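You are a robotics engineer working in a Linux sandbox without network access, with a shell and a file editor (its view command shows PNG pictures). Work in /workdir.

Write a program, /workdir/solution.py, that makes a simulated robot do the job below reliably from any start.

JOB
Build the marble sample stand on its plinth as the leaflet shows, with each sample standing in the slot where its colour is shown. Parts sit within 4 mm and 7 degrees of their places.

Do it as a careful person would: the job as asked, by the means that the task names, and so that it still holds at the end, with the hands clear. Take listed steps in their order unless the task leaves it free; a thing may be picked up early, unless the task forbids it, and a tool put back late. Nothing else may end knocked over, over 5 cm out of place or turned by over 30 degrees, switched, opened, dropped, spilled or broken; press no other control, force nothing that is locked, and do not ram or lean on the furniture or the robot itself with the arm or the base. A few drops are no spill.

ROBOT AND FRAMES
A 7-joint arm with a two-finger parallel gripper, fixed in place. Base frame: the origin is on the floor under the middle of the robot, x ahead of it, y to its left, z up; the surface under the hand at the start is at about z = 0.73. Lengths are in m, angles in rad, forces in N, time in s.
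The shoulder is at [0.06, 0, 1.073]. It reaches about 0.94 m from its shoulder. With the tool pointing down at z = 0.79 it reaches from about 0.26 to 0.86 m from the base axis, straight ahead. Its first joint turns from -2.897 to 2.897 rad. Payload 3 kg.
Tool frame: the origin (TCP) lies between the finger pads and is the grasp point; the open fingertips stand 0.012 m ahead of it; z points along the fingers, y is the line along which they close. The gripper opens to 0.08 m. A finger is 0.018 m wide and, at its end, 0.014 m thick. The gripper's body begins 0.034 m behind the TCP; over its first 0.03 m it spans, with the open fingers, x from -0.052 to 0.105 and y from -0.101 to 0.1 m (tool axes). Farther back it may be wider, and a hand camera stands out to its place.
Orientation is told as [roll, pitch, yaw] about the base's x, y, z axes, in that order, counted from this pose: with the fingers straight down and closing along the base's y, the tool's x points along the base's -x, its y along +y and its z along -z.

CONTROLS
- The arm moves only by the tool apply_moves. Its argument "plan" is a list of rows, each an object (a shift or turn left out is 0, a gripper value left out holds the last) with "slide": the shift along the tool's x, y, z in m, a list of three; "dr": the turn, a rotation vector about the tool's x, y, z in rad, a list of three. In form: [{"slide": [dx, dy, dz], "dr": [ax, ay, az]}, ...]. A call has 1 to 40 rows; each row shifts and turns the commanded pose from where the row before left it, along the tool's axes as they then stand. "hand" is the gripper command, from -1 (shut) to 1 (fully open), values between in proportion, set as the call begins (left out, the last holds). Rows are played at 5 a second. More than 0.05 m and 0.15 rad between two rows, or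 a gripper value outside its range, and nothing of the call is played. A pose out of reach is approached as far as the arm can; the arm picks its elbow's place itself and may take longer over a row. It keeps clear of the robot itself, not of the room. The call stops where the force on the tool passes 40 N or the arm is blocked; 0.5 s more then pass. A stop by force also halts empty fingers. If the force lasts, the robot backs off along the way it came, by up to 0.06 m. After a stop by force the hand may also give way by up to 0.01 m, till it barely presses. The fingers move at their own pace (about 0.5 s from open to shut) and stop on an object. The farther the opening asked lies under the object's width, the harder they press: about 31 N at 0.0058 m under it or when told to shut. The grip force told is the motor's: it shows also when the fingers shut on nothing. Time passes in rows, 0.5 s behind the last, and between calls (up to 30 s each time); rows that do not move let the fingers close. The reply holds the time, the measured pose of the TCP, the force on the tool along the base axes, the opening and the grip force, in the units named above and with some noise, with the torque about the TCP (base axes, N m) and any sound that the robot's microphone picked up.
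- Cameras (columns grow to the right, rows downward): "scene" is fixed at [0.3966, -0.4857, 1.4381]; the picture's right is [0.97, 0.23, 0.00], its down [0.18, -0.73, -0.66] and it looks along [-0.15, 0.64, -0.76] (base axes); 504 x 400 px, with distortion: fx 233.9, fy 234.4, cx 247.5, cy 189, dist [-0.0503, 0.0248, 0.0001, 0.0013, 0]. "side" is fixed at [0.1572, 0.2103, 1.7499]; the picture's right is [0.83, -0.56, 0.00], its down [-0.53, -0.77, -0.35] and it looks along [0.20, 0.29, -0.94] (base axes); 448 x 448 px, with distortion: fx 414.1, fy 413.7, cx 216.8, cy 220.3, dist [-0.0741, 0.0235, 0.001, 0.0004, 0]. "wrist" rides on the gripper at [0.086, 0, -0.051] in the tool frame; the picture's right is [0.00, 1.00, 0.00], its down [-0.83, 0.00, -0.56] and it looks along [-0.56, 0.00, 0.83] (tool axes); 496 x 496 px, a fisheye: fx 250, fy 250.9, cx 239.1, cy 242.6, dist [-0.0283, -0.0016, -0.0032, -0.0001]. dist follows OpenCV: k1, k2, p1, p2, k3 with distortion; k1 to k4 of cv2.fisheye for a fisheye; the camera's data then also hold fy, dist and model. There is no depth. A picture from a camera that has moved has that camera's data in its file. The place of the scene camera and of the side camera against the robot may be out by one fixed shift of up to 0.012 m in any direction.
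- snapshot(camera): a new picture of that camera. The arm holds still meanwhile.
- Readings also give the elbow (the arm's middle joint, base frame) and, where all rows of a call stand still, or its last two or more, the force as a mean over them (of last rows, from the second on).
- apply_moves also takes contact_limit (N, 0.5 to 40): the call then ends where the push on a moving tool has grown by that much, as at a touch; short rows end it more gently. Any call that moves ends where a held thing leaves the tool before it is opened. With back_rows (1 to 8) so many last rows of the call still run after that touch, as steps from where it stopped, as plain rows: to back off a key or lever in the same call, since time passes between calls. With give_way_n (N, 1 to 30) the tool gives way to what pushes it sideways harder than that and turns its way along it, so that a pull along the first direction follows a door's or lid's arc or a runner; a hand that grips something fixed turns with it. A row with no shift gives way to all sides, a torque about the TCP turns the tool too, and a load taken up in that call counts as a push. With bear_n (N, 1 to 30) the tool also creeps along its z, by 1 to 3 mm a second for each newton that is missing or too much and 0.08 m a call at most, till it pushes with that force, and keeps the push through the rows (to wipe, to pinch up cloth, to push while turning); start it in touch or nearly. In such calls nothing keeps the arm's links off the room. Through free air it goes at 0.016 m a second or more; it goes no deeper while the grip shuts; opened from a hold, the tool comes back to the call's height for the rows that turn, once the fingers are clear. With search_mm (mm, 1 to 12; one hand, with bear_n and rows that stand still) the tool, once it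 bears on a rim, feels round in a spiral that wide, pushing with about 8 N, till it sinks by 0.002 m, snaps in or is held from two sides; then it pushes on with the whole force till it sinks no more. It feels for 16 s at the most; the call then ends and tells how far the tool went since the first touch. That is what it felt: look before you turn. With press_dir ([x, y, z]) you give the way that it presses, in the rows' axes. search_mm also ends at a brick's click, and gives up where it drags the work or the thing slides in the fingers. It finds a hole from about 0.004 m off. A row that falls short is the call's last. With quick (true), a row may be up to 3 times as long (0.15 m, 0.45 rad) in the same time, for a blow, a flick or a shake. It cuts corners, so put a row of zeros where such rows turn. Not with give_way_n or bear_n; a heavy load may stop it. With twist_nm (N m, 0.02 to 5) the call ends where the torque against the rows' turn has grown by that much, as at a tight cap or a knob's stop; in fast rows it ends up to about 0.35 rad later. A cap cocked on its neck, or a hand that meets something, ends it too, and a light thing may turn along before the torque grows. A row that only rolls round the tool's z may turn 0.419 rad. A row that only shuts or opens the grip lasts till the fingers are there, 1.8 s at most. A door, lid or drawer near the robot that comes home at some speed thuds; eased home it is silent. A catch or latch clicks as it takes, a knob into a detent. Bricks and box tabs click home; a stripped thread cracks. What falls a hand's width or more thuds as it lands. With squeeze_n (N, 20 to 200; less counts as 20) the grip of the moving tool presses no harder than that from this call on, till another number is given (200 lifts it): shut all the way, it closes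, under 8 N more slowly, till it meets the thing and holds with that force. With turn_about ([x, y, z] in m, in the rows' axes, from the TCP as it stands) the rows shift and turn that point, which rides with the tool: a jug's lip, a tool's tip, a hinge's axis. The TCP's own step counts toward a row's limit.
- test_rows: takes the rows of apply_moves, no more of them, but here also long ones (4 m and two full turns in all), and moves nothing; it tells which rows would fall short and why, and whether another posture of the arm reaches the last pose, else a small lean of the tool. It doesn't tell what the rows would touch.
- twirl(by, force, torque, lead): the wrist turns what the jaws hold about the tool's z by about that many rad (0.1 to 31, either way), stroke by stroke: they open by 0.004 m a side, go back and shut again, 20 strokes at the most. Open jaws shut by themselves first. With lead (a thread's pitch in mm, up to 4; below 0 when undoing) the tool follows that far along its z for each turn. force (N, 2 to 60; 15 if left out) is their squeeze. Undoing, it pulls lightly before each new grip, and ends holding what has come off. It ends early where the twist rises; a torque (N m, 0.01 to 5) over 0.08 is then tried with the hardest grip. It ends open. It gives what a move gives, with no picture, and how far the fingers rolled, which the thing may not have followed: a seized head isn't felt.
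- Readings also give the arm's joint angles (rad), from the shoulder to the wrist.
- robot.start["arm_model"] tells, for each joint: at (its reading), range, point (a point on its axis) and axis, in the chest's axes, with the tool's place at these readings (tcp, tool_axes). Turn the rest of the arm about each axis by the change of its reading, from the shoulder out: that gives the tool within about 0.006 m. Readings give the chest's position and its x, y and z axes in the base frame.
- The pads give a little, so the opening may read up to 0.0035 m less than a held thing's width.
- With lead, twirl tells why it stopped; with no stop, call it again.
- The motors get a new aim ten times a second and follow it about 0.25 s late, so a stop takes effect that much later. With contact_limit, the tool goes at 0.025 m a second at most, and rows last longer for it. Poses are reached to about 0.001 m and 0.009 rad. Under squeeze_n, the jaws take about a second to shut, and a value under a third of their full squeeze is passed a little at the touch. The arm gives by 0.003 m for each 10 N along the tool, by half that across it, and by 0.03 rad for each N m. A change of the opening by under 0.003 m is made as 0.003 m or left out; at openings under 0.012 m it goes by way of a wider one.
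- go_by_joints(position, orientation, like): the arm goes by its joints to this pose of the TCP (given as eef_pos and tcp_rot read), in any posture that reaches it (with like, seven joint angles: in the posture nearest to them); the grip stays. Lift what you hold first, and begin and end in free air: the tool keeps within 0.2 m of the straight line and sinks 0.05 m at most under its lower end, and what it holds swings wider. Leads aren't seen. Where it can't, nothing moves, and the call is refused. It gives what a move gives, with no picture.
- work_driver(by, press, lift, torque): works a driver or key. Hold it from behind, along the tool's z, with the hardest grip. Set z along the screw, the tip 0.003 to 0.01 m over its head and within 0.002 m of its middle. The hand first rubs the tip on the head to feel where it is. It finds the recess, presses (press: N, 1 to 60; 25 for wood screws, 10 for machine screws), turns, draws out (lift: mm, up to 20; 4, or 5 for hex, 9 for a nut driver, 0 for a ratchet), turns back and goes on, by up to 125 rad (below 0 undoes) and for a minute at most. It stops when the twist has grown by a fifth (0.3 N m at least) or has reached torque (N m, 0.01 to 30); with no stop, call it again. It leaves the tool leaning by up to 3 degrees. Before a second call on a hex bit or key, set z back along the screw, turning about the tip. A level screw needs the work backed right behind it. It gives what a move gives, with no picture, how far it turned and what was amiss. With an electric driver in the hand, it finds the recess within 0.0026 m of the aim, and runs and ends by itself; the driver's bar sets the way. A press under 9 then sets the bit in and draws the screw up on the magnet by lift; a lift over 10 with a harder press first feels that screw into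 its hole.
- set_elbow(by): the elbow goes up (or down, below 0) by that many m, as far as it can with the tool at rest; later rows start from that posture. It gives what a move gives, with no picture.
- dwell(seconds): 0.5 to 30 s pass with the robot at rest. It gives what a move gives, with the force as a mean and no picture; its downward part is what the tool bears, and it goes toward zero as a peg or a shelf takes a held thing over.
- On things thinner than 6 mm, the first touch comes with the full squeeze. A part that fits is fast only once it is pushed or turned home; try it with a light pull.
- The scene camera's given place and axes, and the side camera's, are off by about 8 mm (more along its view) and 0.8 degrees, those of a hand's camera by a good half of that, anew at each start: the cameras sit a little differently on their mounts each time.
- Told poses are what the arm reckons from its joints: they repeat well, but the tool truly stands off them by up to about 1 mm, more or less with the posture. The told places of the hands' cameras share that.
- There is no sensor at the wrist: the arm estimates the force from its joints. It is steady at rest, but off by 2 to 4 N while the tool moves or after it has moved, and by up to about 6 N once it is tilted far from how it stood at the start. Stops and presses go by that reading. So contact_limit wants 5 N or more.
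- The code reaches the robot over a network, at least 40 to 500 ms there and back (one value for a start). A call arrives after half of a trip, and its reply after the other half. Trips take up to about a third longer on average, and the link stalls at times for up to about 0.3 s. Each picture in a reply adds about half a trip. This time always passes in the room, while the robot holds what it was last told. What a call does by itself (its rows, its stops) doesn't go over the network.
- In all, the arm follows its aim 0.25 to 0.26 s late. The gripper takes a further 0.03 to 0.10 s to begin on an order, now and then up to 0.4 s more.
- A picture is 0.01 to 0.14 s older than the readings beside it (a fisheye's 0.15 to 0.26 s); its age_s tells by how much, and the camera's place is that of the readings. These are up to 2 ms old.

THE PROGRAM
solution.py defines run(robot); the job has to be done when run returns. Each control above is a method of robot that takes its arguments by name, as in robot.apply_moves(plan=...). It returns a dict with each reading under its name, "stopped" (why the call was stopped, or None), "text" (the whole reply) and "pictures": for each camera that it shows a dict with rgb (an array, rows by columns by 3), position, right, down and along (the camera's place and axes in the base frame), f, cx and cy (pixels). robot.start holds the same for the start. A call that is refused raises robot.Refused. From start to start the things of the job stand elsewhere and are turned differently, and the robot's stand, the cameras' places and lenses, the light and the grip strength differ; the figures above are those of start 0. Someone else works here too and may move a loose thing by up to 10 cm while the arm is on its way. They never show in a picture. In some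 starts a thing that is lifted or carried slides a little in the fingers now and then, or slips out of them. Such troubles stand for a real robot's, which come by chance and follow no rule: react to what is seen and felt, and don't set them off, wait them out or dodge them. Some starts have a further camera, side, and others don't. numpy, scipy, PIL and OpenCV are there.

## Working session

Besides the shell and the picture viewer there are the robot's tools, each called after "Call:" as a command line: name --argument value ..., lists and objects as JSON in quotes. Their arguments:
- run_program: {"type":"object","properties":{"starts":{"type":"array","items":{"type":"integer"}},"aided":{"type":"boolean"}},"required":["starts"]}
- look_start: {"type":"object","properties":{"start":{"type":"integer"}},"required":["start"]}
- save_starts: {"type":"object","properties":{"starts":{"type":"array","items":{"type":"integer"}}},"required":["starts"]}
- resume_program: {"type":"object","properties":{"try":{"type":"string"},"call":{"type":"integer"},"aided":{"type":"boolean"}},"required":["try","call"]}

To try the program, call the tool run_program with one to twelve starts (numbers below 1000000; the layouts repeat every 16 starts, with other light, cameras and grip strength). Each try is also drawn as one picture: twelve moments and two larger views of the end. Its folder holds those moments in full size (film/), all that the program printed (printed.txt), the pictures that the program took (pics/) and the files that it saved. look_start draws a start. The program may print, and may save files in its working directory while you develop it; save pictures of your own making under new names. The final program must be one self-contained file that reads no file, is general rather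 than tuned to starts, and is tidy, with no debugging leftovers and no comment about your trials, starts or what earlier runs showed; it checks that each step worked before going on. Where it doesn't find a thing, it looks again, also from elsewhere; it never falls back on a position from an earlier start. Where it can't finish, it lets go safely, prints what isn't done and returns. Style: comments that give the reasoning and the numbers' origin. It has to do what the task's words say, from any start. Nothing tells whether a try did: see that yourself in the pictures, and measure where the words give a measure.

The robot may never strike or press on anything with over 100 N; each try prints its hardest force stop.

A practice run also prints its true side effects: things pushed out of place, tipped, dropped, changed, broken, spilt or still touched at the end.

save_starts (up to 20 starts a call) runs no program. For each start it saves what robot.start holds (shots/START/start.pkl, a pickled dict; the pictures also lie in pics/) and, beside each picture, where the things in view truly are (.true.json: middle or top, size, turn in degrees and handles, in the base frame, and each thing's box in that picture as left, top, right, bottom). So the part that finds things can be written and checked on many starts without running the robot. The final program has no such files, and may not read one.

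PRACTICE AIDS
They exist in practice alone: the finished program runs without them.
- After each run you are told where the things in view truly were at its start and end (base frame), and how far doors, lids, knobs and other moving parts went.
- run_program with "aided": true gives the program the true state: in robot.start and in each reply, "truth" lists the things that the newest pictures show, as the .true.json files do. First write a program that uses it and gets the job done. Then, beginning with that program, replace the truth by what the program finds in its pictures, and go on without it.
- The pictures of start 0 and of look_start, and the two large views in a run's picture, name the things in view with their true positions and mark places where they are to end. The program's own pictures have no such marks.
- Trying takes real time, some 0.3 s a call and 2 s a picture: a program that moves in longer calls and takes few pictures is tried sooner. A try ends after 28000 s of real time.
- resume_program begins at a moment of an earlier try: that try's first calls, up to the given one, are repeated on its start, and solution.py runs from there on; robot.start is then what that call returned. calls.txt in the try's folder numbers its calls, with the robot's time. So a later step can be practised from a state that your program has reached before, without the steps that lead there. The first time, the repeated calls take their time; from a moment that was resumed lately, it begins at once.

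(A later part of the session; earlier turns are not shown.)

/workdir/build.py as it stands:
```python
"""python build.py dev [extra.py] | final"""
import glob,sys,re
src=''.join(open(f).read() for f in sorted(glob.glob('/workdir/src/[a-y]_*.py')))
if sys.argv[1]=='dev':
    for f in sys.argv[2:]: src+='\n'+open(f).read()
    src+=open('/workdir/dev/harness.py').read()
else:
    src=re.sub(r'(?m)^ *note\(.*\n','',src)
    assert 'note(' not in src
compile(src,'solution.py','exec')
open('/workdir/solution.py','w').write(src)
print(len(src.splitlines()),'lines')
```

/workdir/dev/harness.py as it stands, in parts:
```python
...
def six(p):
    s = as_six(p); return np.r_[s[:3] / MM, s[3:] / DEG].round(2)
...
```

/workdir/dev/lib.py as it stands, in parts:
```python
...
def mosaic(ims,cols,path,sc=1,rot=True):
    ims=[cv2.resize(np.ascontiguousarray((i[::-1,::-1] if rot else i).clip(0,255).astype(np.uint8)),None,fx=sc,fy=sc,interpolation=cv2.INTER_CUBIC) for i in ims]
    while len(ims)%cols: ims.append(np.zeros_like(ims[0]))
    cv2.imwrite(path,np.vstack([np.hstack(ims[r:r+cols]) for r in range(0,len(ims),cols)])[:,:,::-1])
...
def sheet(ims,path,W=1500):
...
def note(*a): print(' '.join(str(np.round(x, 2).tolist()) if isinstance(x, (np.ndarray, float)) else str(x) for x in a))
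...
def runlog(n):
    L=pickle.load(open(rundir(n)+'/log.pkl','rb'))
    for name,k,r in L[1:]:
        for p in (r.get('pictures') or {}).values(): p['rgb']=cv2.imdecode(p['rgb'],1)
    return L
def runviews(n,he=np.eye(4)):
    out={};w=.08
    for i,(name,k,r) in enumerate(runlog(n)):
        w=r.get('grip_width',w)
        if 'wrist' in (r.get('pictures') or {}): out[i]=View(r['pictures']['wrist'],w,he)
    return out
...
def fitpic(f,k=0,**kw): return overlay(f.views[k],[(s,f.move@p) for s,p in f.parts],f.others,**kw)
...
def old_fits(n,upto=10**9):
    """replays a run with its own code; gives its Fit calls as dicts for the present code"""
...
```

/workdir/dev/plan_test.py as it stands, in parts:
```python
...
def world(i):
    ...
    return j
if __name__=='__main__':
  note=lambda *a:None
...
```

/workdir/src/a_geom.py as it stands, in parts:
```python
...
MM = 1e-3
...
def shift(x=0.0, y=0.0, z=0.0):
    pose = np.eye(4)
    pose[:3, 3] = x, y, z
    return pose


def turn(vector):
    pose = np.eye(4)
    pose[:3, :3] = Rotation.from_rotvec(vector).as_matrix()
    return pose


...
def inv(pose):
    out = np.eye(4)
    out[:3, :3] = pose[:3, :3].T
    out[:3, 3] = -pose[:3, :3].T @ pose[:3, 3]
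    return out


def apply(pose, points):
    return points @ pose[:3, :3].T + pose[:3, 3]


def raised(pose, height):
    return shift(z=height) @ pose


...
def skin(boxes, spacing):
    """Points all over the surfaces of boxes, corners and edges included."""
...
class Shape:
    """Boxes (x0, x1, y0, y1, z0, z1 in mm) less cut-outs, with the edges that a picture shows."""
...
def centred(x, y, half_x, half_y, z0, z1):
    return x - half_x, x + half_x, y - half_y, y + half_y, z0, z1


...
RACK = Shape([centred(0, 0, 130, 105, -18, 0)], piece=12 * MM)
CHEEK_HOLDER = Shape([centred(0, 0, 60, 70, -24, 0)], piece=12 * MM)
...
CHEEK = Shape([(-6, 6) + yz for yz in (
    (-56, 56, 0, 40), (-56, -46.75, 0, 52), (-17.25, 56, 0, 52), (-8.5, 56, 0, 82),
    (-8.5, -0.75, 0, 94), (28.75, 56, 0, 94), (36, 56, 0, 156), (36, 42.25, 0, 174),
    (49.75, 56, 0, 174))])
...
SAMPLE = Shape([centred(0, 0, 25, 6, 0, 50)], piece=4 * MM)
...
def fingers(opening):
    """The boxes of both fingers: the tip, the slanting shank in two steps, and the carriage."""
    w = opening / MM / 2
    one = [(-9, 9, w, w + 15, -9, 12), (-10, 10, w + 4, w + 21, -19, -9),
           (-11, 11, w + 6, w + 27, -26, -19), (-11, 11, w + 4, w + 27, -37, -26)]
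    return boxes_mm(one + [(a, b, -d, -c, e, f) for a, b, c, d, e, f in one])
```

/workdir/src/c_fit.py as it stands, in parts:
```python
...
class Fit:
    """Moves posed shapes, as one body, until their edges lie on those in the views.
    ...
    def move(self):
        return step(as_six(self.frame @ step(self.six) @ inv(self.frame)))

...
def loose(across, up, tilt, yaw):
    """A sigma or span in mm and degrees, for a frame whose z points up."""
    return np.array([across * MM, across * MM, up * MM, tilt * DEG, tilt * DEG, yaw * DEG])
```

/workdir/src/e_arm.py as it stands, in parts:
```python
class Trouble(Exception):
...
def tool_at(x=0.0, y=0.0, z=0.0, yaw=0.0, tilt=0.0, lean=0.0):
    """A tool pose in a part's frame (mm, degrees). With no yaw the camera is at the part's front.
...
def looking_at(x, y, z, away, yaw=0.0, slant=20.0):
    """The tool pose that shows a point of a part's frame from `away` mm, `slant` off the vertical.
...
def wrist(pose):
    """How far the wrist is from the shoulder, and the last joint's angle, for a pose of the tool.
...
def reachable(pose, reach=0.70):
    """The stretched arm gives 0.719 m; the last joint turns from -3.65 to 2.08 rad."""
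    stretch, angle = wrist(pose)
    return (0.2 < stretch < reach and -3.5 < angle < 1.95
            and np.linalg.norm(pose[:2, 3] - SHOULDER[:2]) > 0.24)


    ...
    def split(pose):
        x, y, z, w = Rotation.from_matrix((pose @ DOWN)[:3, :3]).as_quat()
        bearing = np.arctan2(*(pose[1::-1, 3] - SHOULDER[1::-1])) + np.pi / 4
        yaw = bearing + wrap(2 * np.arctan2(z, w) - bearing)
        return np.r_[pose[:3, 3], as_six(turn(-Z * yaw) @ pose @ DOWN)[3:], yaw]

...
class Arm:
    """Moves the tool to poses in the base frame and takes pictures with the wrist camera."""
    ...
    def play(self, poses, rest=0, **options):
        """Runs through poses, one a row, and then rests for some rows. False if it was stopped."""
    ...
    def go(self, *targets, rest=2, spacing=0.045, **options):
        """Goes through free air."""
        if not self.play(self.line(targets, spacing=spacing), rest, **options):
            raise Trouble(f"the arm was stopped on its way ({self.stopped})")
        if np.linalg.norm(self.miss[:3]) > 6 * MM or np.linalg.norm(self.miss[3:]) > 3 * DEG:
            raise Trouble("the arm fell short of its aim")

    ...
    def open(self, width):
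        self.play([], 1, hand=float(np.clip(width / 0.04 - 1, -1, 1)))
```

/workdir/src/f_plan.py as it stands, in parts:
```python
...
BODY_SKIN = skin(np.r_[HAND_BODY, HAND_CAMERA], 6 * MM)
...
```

```bash
cd /workdir && cat > /tmp/x.py <<'E'
exec(open('/workdir/dev/lib.py').read())
L=runlog('10_20')
for i in range(48,77):
    n,k,r=L[i]
    t=[ (x['name'],x['centre'] if 'centre' in x else x) for x in r.get('truth',[]) if 'cheek' in x['name'] and 'step' in x['name']] if n=='snapshot' else ''
    print(i,n,r.get('eef_pos'),r.get('ft_force'),r.get('wrist_torque'),t)
V=runviews('10_20')
mosaic([V[i].rgb[60:380,90:390] for i in (32,56,58,63,70,75)],3,'/tmp/a.png',1.7)
E
python /tmp/x.py 2>&1 | cut -c1-260
```

```text
48 snapshot None None None [('stepped cheek', [0.667, 0.104, 0.823]), ('stepped cheek', [0.666, -0.104, 0.852])]
49 apply_moves [0.671, -0.1041, 0.8254] [-2.0, -2.9, -3.0] [-0.02, 0.09, 0.22] 
50 snapshot None None None [('stepped cheek', [0.667, 0.104, 0.823]), ('stepped cheek', [0.668, -0.104, 0.841])]
51 apply_moves [0.6698, -0.104, 0.8253] [-0.1, -2.3, -4.2] [0.04, 0.32, 0.27] 
52 snapshot None None None [('stepped cheek', [0.667, 0.104, 0.823]), ('stepped cheek', [0.667, -0.104, 0.841])]
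53 apply_moves [0.6705, -0.1038, 0.8252] [0.8, -1.8, -2.6] [-0.02, 0.24, 0.26] 
54 snapshot None None None [('stepped cheek', [0.667, 0.104, 0.823]), ('stepped cheek', [0.668, -0.104, 0.841])]
55 apply_moves [0.6698, -0.1043, 0.8254] [-0.4, -1.2, -1.4] [-0.07, 0.47, 0.2] 
56 snapshot None None None [('stepped cheek', [0.667, 0.104, 0.823]), ('stepped cheek', [0.667, -0.104, 0.842])]
57 apply_moves [0.6706, -0.1039, 0.8216] [0.7, -1.3, -1.3] [-0.05, 0.25, 0.15] 
58 snapshot None None None [('stepped cheek', [0.667, 0.104, 0.823]), ('stepped cheek', [0.668, -0.104, 0.838])]
59 apply_moves [0.6693, -0.104, 0.8253] [0.4, -0.7, -2.6] [0.0, 0.34, 0.05] 
60 apply_moves [0.6698, -0.1036, 0.8251] [-0.1, -1.8, -2.8] [0.05, 0.36, 0.27] 
61 snapshot None None None [('stepped cheek', [0.667, 0.104, 0.823]), ('stepped cheek', [0.667, -0.104, 0.841])]
62 apply_moves [0.6707, -0.1037, 0.8204] [-0.7, -1.3, -1.7] [-0.02, 0.17, 0.28] 
63 snapshot None None None [('stepped cheek', [0.667, 0.104, 0.823]), ('stepped cheek', [0.668, -0.104, 0.837])]
64 apply_moves [0.6698, -0.1034, 0.8258] [-1.6, -1.9, -3.2] [0.13, 0.2, 0.0] 
65 apply_moves [0.6697, -0.1046, 0.8254] [-1.8, -0.2, -2.0] [-0.06, -0.03, 0.27] 
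66 snapshot None None None [('stepped cheek', [0.667, 0.104, 0.823]), ('stepped cheek', [0.667, -0.104, 0.842])]
67 apply_moves [0.6699, -0.1044, 0.8255] [0.0, -1.0, -2.3] [0.0, 0.3, 0.3] 
68 snapshot None None None [('stepped cheek', [0.667, 0.104, 0.823]), ('stepped cheek', [0.668, -0.104, 0.842])]
69 apply_moves [0.6706, -0.1037, 0.8195] [0.2, -2.6, -2.6] [0.0, 0.39, 0.24] 
70 snapshot None None None [('stepped cheek', [0.667, 0.104, 0.823]), ('stepped cheek', [0.669, -0.104, 0.836])]
71 apply_moves [0.67, -0.1041, 0.8259] [-0.9, -1.1, -4.7] [-0.09, 0.1, 0.21] 
72 apply_moves [0.6698, -0.1042, 0.8254] [-0.3, -1.6, -3.5] [-0.01, 0.14, 0.28] 
73 snapshot None None None [('stepped cheek', [0.667, 0.104, 0.823]), ('stepped cheek', [0.668, -0.104, 0.842])]
74 apply_moves [0.6694, -0.1041, 0.8194] [-0.4, -1.3, -3.6] [0.07, 0.18, 0.17] 
75 snapshot None None None [('stepped cheek', [0.667, 0.104, 0.823]), ('stepped cheek', [0.668, -0.104, 0.836])]
76 apply_moves [0.6698, -0.1043, 0.8261] [-1.2, -1.9, -3.7] [0.15, 0.04, 0.18] 
```

View /tmp/a.png

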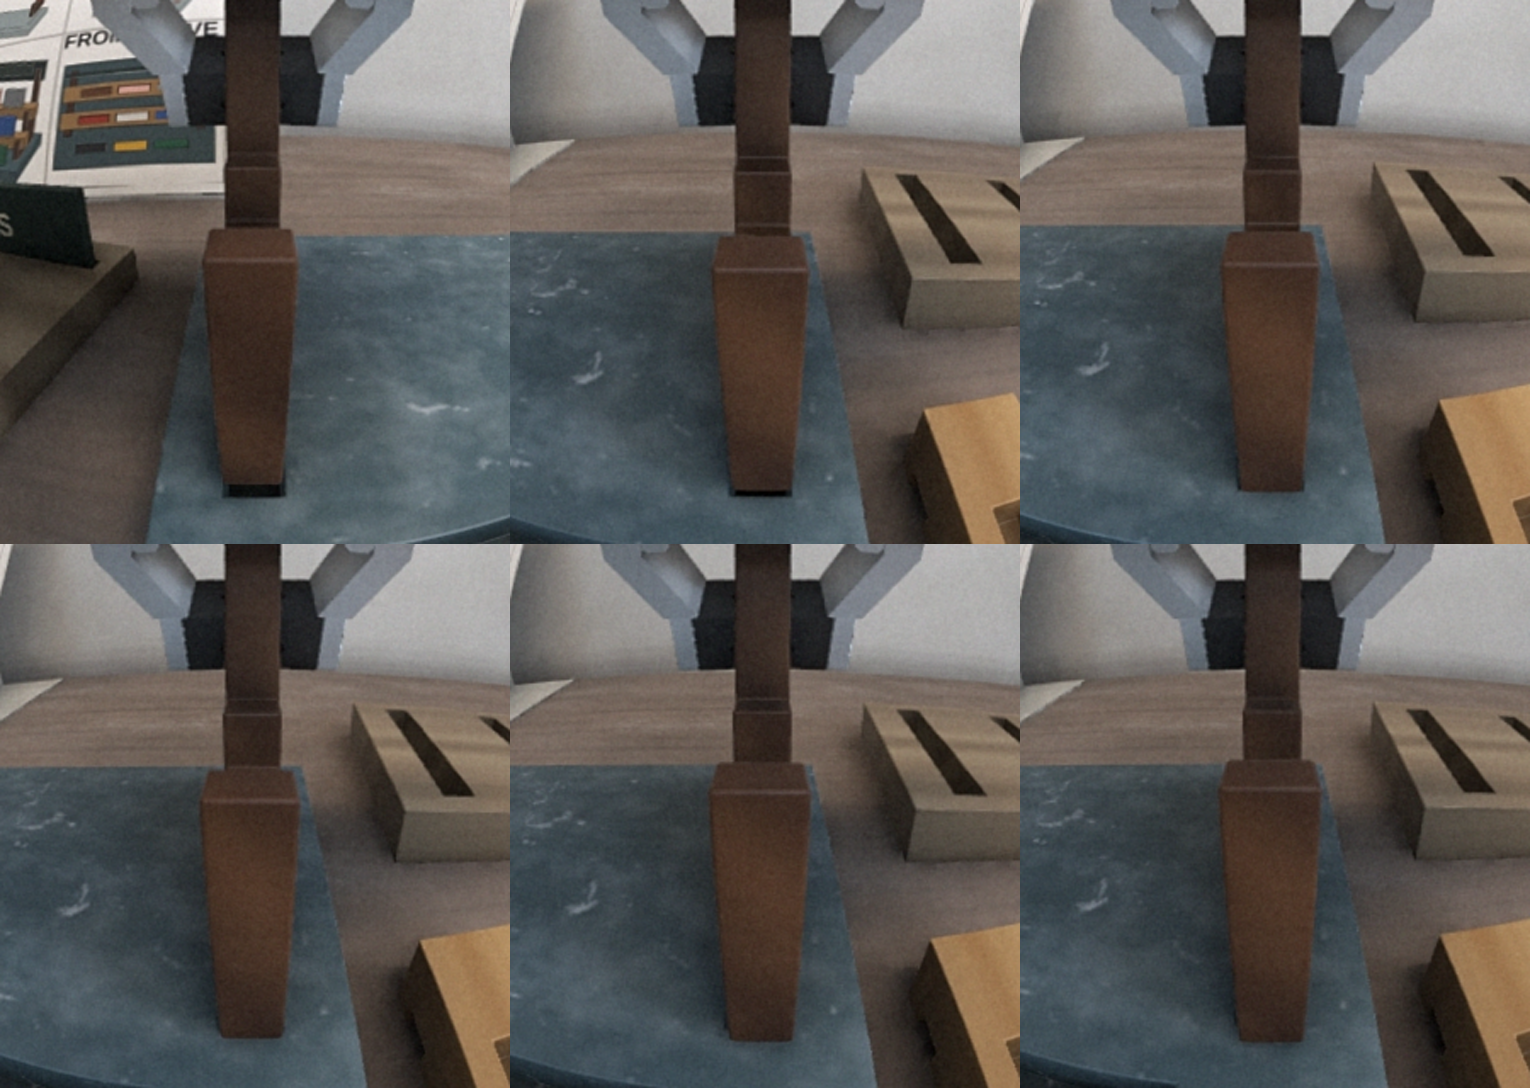

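```bash
cd /workdir && cat > dev/x_wobble.py <<'E'
def run(robot):
    arm = Arm(robot)
    rng = np.random.default_rng(1)
    P = shift(0.648, 0, 0.752) @ turn(-Z * np.pi / 2)
    poses = [P @ tool_at(104, 22, 230, 0, 30), P @ tool_at(0, -12, 220, -90, 0), P @ tool_at(-62, -58, 200, 0, 10), P @ tool_at(45, 66, 250, 90, 0)]
    for ip, base in enumerate(poses):
        arm.go(raised(arm.pose, 0.05), base, rest=3)
        for rep in range(4):
            for var in "ABCD":
                t = shift(*rng.uniform(-.7, .7, 2) * MM, 0) @ base
                shake = turn(np.full(3, 0.015))
                if var == "A": way = [shift(2 * MM, 2 * MM, 5 * MM) @ t @ shake] * 2 + [t]
                if var == "B": way = [shift(2 * MM, 2 * MM, 11 * MM) @ t @ shake] * 2 + [raised(t, h * MM) for h in (8, 8, 4, 0)]
                if var == "C": way = [raised(t, h * MM) for h in (8, 8, 8, 4, 0)]
                if var == "D": way = [shift(2 * MM, 2 * MM, 11 * MM) @ t @ shake] * 2 + [shift(-1 * MM, -1 * MM, 10 * MM) @ t @ turn(np.full(3, -0.008))] * 2 + [raised(t, h * MM) for h in (8, 8, 4, 0)]
                arm.play(way, 4)
                h = arm.pose; f0 = arm.force
                out = [six(inv(shift(*t[:3, 3])) @ h @ inv(t) @ shift(*t[:3, 3]))]
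                for d in (2.5, 2.5):
                    arm.play([raised(arm.aim, -d * MM / 2), raised(arm.aim, -d * MM)], contact_limit=12)
                    out.append(six(inv(shift(*h[:3, 3])) @ arm.pose @ inv(h) @ shift(*h[:3, 3])))
                note("W", ip, var, np.concatenate(out + [f0, arm.force]))
E
python build.py dev dev/x_wobble.py
```

```text
1161 lines
```

Call:
run_program --starts '[20]'

```text
start 20: the program ran to its end; ended at 302 s after 196 calls; force stops 0; side effects: none; picture: runs/011_start20/film.png
truly, at the start (base frame, m): stepped cheek middle [0.761, -0.191, 0.823], turned -94.0 degrees; stepped cheek middle [0.756, -0.257, 0.823], turned -94.0 degrees; slotted rail middle [0.513, -0.161, 0.742], turned 2.0 degrees; slotted rail middle [0.512, -0.35, 0.742], turned 1.0 degrees; header sign middle [0.744, 0.29, 0.759], turned -104.0 degrees; black marble sample middle [0.633, 0.317, 0.761], turned -104.0 degrees; yellow marble sample middle [0.666, 0.224, 0.761], turned -104.0 degrees; green marble sample middle [0.706, 0.384, 0.761], turned -104.0 degrees; red marble sample middle [0.686, 0.304, 0.761], turned -104.0 degrees; white marble sample middle [0.56, 0.251, 0.761], turned -104.0 degrees; blue marble sample middle [0.579, 0.331, 0.761], turned -104.0 degrees; brown marble sample middle [0.613, 0.238, 0.761], turned -104.0 degrees; pink marble sample middle [0.599, 0.41, 0.761], turned -104.0 degrees; grey marble sample middle [0.653, 0.397, 0.761], turned -104.0 degrees; white marble tile middle [0.532, 0.517, 0.737], turned -94.0 degrees; sample holder middle [0.662, 0.31, 0.739], turned -104.0 degrees
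truly, at the end (base frame, m): stepped cheek middle [0.761, -0.191, 0.823], turned -94.0 degrees; stepped cheek middle [0.756, -0.257, 0.823], turned -94.0 degrees; slotted rail middle [0.513, -0.161, 0.742], turned 2.0 degrees; slotted rail middle [0.512, -0.35, 0.742], turned 1.0 degrees; header sign middle [0.744, 0.29, 0.759], turned -104.0 degrees; black marble sample middle [0.633, 0.317, 0.761], turned -104.0 degrees; yellow marble sample middle [0.666, 0.224, 0.761], turned -104.0 degrees; green marble sample middle [0.706, 0.384, 0.761], turned -104.0 degrees; red marble sample middle [0.686, 0.304, 0.761], turned -104.0 degrees; white marble sample middle [0.56, 0.251, 0.761], turned -104.0 degrees; blue marble sample middle [0.579, 0.331, 0.761], turned -104.0 degrees; brown marble sample middle [0.613, 0.238, 0.761], turned -104.0 degrees; pink marble sample middle [0.599, 0.41, 0.761], turned -104.0 degrees; grey marble sample middle [0.653, 0.397, 0.761], turned -104.0 degrees; stand plinth middle [0.648, 0.0, 0.741], turned -90.0 degrees; cheek holder middle [0.759, -0.224, 0.742], turned -94.0 degrees
```

```bash
cd /workdir && cat > /tmp/x.py <<'E'
import numpy as np,re,json
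np.set_printoptions(suppress=True,linewidth=220,precision=2)
D={}
for l in open('runs/011_start20/notes.txt'):
    m=re.match(r'\[\d+\] W (\d) (\w) (.*)',l)
    if m: D.setdefault((m[2],int(m[1])),[]).append(json.loads(m[3]))
for v in 'ABCD':
    for p in range(4):
        a=np.array(D[v,p])
        print(v,p,'hover rms',np.sqrt((a[:,:6]**2).mean(0)),'d1 mean',a[:,6:12].mean(0),'d2',a[:,12:15].mean(0),'fz',a[:,20].mean().round(1),a[:,23].mean().round(1))
    a=np.vstack([D[v,p] for p in range(4)])
    print(v,'ALL hover',np.sqrt((a[:,:6]**2).mean(0)),'d1',np.sqrt((a[:,[6,7,9,10,11]]**2).mean(0)),'d2',np.sqrt((a[:,[12,13,15,16,17]]**2).mean(0)))
E
python /tmp/x.py
```

```text
A 0 hover rms [0.26 0.16 0.18 0.09 0.25 0.21] d1 mean [ 0.15 -0.33 -2.55  0.06 -0.03  0.05] d2 [ 0.17 -0.12 -5.08] fz -1.4 -2.4
A 1 hover rms [0.14 0.5  0.56 0.1  0.18 0.06] d1 mean [-0.08 -0.2  -2.85 -0.01  0.03 -0.03] d2 [-0.05 -0.07 -5.12] fz -0.4 -0.7
A 2 hover rms [0.33 0.43 0.15 0.13 0.03 0.25] d1 mean [ 0.08  0.03 -2.47  0.    0.03  0.  ] d2 [ 0.17  0.02 -4.88] fz -0.8 -0.3
A 3 hover rms [0.25 0.38 0.23 0.18 0.15 0.12] d1 mean [ 0.23 -0.15 -2.32  0.    0.    0.  ] d2 [ 0.28 -0.05 -4.58] fz -0.7 -0.7
A ALL hover [0.25 0.39 0.33 0.13 0.17 0.18] d1 [0.24 0.26 0.06 0.05 0.09] d2 [0.25 0.22 0.06 0.04 0.08]
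B 0 hover rms [0.39 0.41 0.36 0.13 0.14 0.13] d1 mean [ 0.1  -0.   -2.55  0.   -0.03  0.  ] d2 [ 0.2   0.05 -5.2 ] fz -1.2 -0.9
B 1 hover rms [0.35 0.26 0.24 0.19 0.08 0.19] d1 mean [-0.33  0.1  -2.48  0.    0.01  0.  ] d2 [-0.08  0.1  -4.95] fz -1.2 -0.4
B 2 hover rms [0.04 0.22 0.36 0.1  0.1  0.27] d1 mean [-0.03  0.03 -2.43  0.03  0.    0.01] d2 [ 0.15  0.12 -4.72] fz -1.0 -1.0
B 3 hover rms [0.54 0.28 0.52 0.08 0.14 0.15] d1 mean [ 0.08  0.05 -2.65  0.    0.    0.  ] d2 [ 0.17  0.   -5.03] fz -0.1 -0.5
B ALL hover [0.38 0.3  0.38 0.13 0.12 0.19] d1 [0.37 0.22 0.03 0.03 0.01] d2 [0.22 0.32 0.   0.03 0.04]
C 0 hover rms [0.45 0.25 0.24 0.11 0.14 0.13] d1 mean [ 0.07  0.   -2.48  0.03  0.01 -0.09] d2 [-0.02  0.05 -4.88] fz -1.8 -2.0
C 1 hover rms [0.26 0.49 0.43 0.26 0.15 0.23] d1 mean [-0.08 -0.12 -2.55  0.    0.03  0.  ] d2 [-0.08 -0.1  -4.8 ] fz -0.8 -0.2
C 2 hover rms [0.29 0.29 0.23 0.1  0.03 0.15] d1 mean [ 0.12  0.1  -2.45  0.03  0.    0.01] d2 [ 0.22  0.03 -5.08] fz -1.2 -0.6
C 3 hover rms [0.19 0.31 0.3  0.18 0.24 0.1 ] d1 mean [ 0.07 -0.08 -2.47  0.    0.    0.  ] d2 [ 0.1   0.03 -4.65] fz -0.4 0.2
C ALL hover [0.31 0.35 0.31 0.18 0.16 0.16] d1 [0.22 0.22 0.04 0.03 0.09] d2 [0.24 0.12 0.   0.03 0.09]
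D 0 hover rms [0.26 0.41 0.4  0.13 0.24 0.14] d1 mean [ 0.15  0.03 -2.53 -0.06  0.16  0.01] d2 [ 0.1   0.08 -5.22] fz -2.6 -1.5
D 1 hover rms [0.21 0.28 0.53 0.13 0.08 0.18] d1 mean [ 0.   -0.1  -2.83  0.    0.    0.  ] d2 [-0.17  0.1  -5.05] fz -1.0 -0.6
D 2 hover rms [0.26 0.33 0.26 0.09 0.08 0.16] d1 mean [ 0.   -0.03 -2.3   0.    0.    0.  ] d2 [ 0.05  0.03 -4.68] fz -0.8 -0.1
D 3 hover rms [0.52 0.27 0.41 0.11 0.15 0.11] d1 mean [ 0.17  0.12 -2.6   0.    0.    0.  ] d2 [ 0.23 -0.15 -4.83] fz -0.9 -0.8
D ALL hover [0.34 0.33 0.41 0.12 0.15 0.15] d1 [0.26 0.22 0.05 0.16 0.01] d2 [0.27 0.17 0.07 0.16 0.03]
```

```bash
cd /workdir && cat > /tmp/x.py <<'E'
exec(open('/workdir/dev/plan_test.py').read().split("if __name__")[0])
spots=((0, 0, 0, 440, 0, 28), (-280, 30, 0, 440, 10, 28), (280, -40, 0, 440, -20, 28),(0, 0, 0, 300, -75, 15), (0, 0, 0, 280, -30, 40), (0, -60, 0, 260, 0, 8),(0, 0, 0, 280, 30, 40), (0, 0, 0, 300, 75, 15))
pts=np.r_[BODY_SKIN,skin(fingers(.08),5*MM)]
for i in range(16):
    j=world(i);P=j.plinth.pose
    T=[P@looking_at(*s) for s in spots]
    print(i,(P[:2,3]*1000).round(),[ (round(wrist(t)[0],2), int(reachable(t))) for t in T].__repr__().replace('np.float64',''))
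print([round(apply(t,pts)[:,2].min()-.73,3) for t in T])
F=old_fits('9_20')
for f in F:
    if f['who'][0]=='refit' and f['who'][1]=='take': print(f['i'],f['support'])
R2=Shape([centred(0, 0, 130, 105, -18, 0)],[centred(x,y,25.75,6.75,-12,0) for y in (-85,-30,25) for x in (-82,0,82)]+[centred(0,85,120.75,3.75,-12,0)],piece=8*MM)
H2=Shape([centred(0, 0, 60, 70, -24, 0)],[centred(x,0,6.75,56.75,-18,0) for x in (-33,33)],piece=8*MM)
ims=[]
for f in F:
    if f['who'][:2]==['refit','take'] and f['i'] in (20,40,123):
        a=f['args'];sh,p=a['parts'][0]
        if sh is CHEEK:
            hp=[q for s,q in a['others'] if s is CHEEK_HOLDER][0]
            body=[(H2,hp),(sh,p)]+[(s,q) for s,q in a['others'] if s is CHEEK and np.linalg.norm(q[:3,3]-hp[:3,3])<.06]
        else:
            hp=[q for s,q in a['others'] if s is RACK][0]
            body=[(R2,hp),(sh,p)]+[(s,q) for s,q in a['others'] if s is SAMPLE]
        g=Fit(a['views'],body,hp,loose(3,1.5,.2,1.5),(),loose(3,0,0,1))
        print(f['i'],g.support,g.ways,g.counts,six(inv(p)@g.move@p),six(inv(p)@f['move']@p))
        ims.append(fitpic(g,sc=2))
sheet(ims,'/tmp/a.png',1700)
E
python /tmp/x.py
```

```text
0 [423. 564.] [((0.5), 1), ((0.63), 1), ((0.46), 1), ((0.6), 1), ((0.48), 1), ((0.61), 1), ((0.45), 1), ((0.61), 1)]
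1 [ 648. -100.] [((0.43), 1), ((0.47), 1), ((0.5), 1), ((0.53), 1), ((0.37), 1), ((0.54), 1), ((0.41), 1), ((0.53), 1)]
2 [648. -50.] [((0.42), 1), ((0.49), 1), ((0.47), 1), ((0.52), 1), ((0.37), 1), ((0.53), 1), ((0.39), 1), ((0.52), 1)]
3 [529. 458.] [((0.48), 1), ((0.56), 1), ((0.5), 1), ((0.59), 1), ((0.44), 1), ((0.6), 1), ((0.45), 1), ((0.59), 1)]
4 [648.   0.] [((0.42), 1), ((0.51), 1), ((0.45), 1), ((0.52), 1), ((0.38), 1), ((0.53), 1), ((0.38), 1), ((0.52), 1)]
5 [648.   0.] [((0.42), 1), ((0.51), 1), ((0.45), 1), ((0.52), 1), ((0.38), 1), ((0.53), 1), ((0.38), 1), ((0.52), 1)]
6 [529. 458.] [((0.48), 1), ((0.56), 1), ((0.5), 1), ((0.59), 1), ((0.44), 1), ((0.6), 1), ((0.45), 1), ((0.59), 1)]
7 [488. 494.] [((0.48), 1), ((0.58), 1), ((0.48), 1), ((0.58), 1), ((0.45), 1), ((0.6), 1), ((0.44), 1), ((0.59), 1)]
8 [600. 458.] [((0.53), 1), ((0.58), 1), ((0.56), 1), ((0.64), 1), ((0.49), 1), ((0.65), 1), ((0.51), 1), ((0.64), 1)]
9 [648.   0.] [((0.42), 1), ((0.51), 1), ((0.45), 1), ((0.52), 1), ((0.38), 1), ((0.53), 1), ((0.38), 1), ((0.52), 1)]
10 [564. 423.] [((0.48), 1), ((0.54), 1), ((0.52), 1), ((0.59), 1), ((0.44), 1), ((0.6), 1), ((0.46), 1), ((0.59), 1)]
11 [648. 100.] [((0.43), 1), ((0.56), 1), ((0.41), 1), ((0.52), 1), ((0.41), 1), ((0.54), 1), ((0.38), 1), ((0.53), 1)]
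12 [423. 564.] [((0.5), 1), ((0.63), 1), ((0.46), 1), ((0.6), 1), ((0.48), 1), ((0.61), 1), ((0.45), 1), ((0.61), 1)]
13 [ 648. -100.] [((0.43), 1), ((0.47), 1), ((0.5), 1), ((0.53), 1), ((0.37), 1), ((0.54), 1), ((0.41), 1), ((0.53), 1)]
14 [529. 458.] [((0.48), 1), ((0.56), 1), ((0.5), 1), ((0.59), 1), ((0.44), 1), ((0.6), 1), ((0.45), 1), ((0.59), 1)]
15 [423. 564.] [((0.5), 1), ((0.63), 1), ((0.46), 1), ((0.6), 1), ((0.48), 1), ((0.61), 1), ((0.45), 1), ((0.61), 1)]
[np.float64(0.359), np.float64(0.359), np.float64(0.359), np.float64(0.241), np.float64(0.204), np.float64(0.198), np.float64(0.204), np.float64(0.241)]
end 500 MemoryError((1225802197514,), dtype('float64'))
20 0.7650591220336785
40 0.8064687607042585
60 0.9004272485454523
88 0.9024888718762201
123 0.7962557793814654
20 0.6900541401317787 [0.535 0.692 0.774] [ 62.     59.551 113.792] [-0.36  0.09  0.97 -0.15 -0.13 -0.26] [-0.42  0.69  0.38 -0.   -0.08 -0.3 ]
40 0.665370904156618 [0.553 0.634 0.851] [58.    78.574 48.453] [-0.6   0.8   0.6  -0.2   0.06 -0.25] [-0.62  1.27  0.29 -0.04  0.07 -0.22]
123 0.7260761967368805 [0.731 0.763 0.696] [189.262  74.008 126.972] [-0.31 -0.36  1.03  0.2  -0.17 -0.01] [-0.8  -0.37 -0.38  0.01  0.03 -0.18]
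```

View /tmp/a.png

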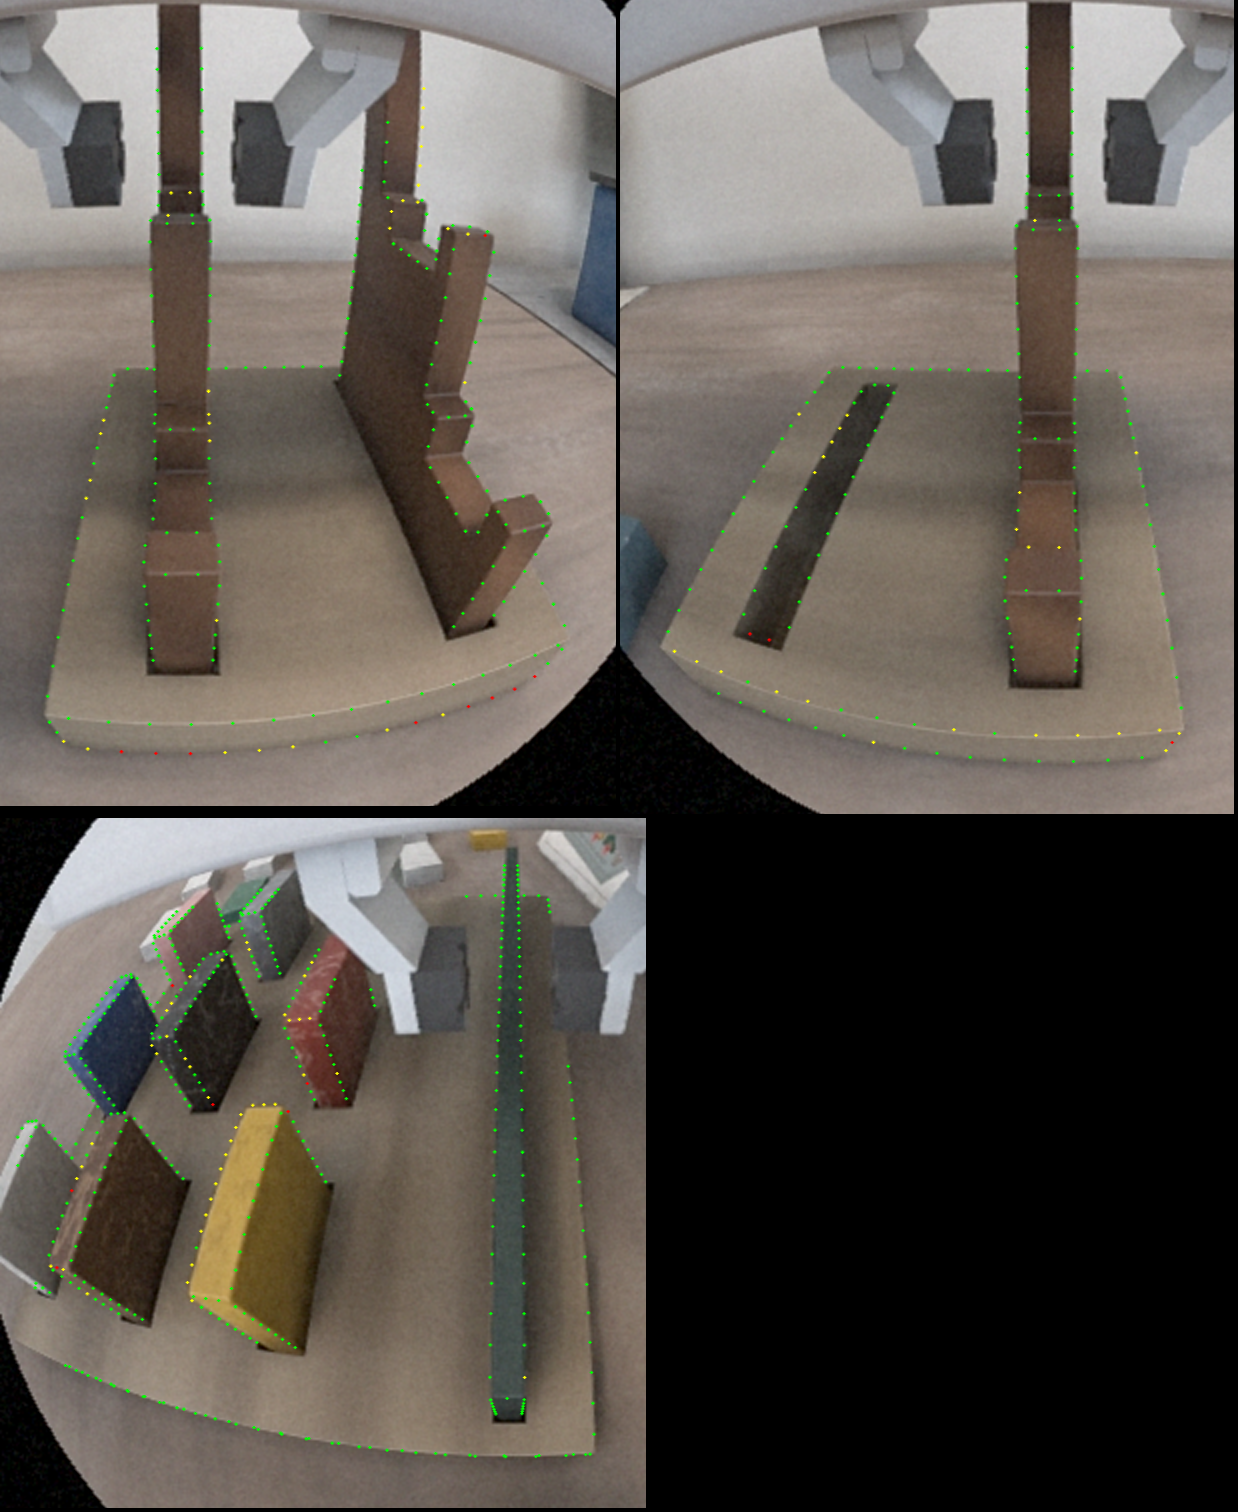

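```bash
cd /workdir && cat > /tmp/x.py <<'E'
exec(open('/workdir/dev/lib.py').read())
F=old_fits('9_20')
ims=[]
for f in F:
    if f['who'][0]=='check_hold' and f['i'] in (129,135):
        g=Fit(**f['args']);print(g.ways,g.counts);ims.append(fitpic(g,sc=2,crop=False))
sheet(ims,'/tmp/a.png',2100)
E
python /tmp/x.py
```

```text
[0.803 0.413 0.809] [36.201  2.     8.73 ]
[0.741 0.561 0.872] [34.889  2.     8.365]
```

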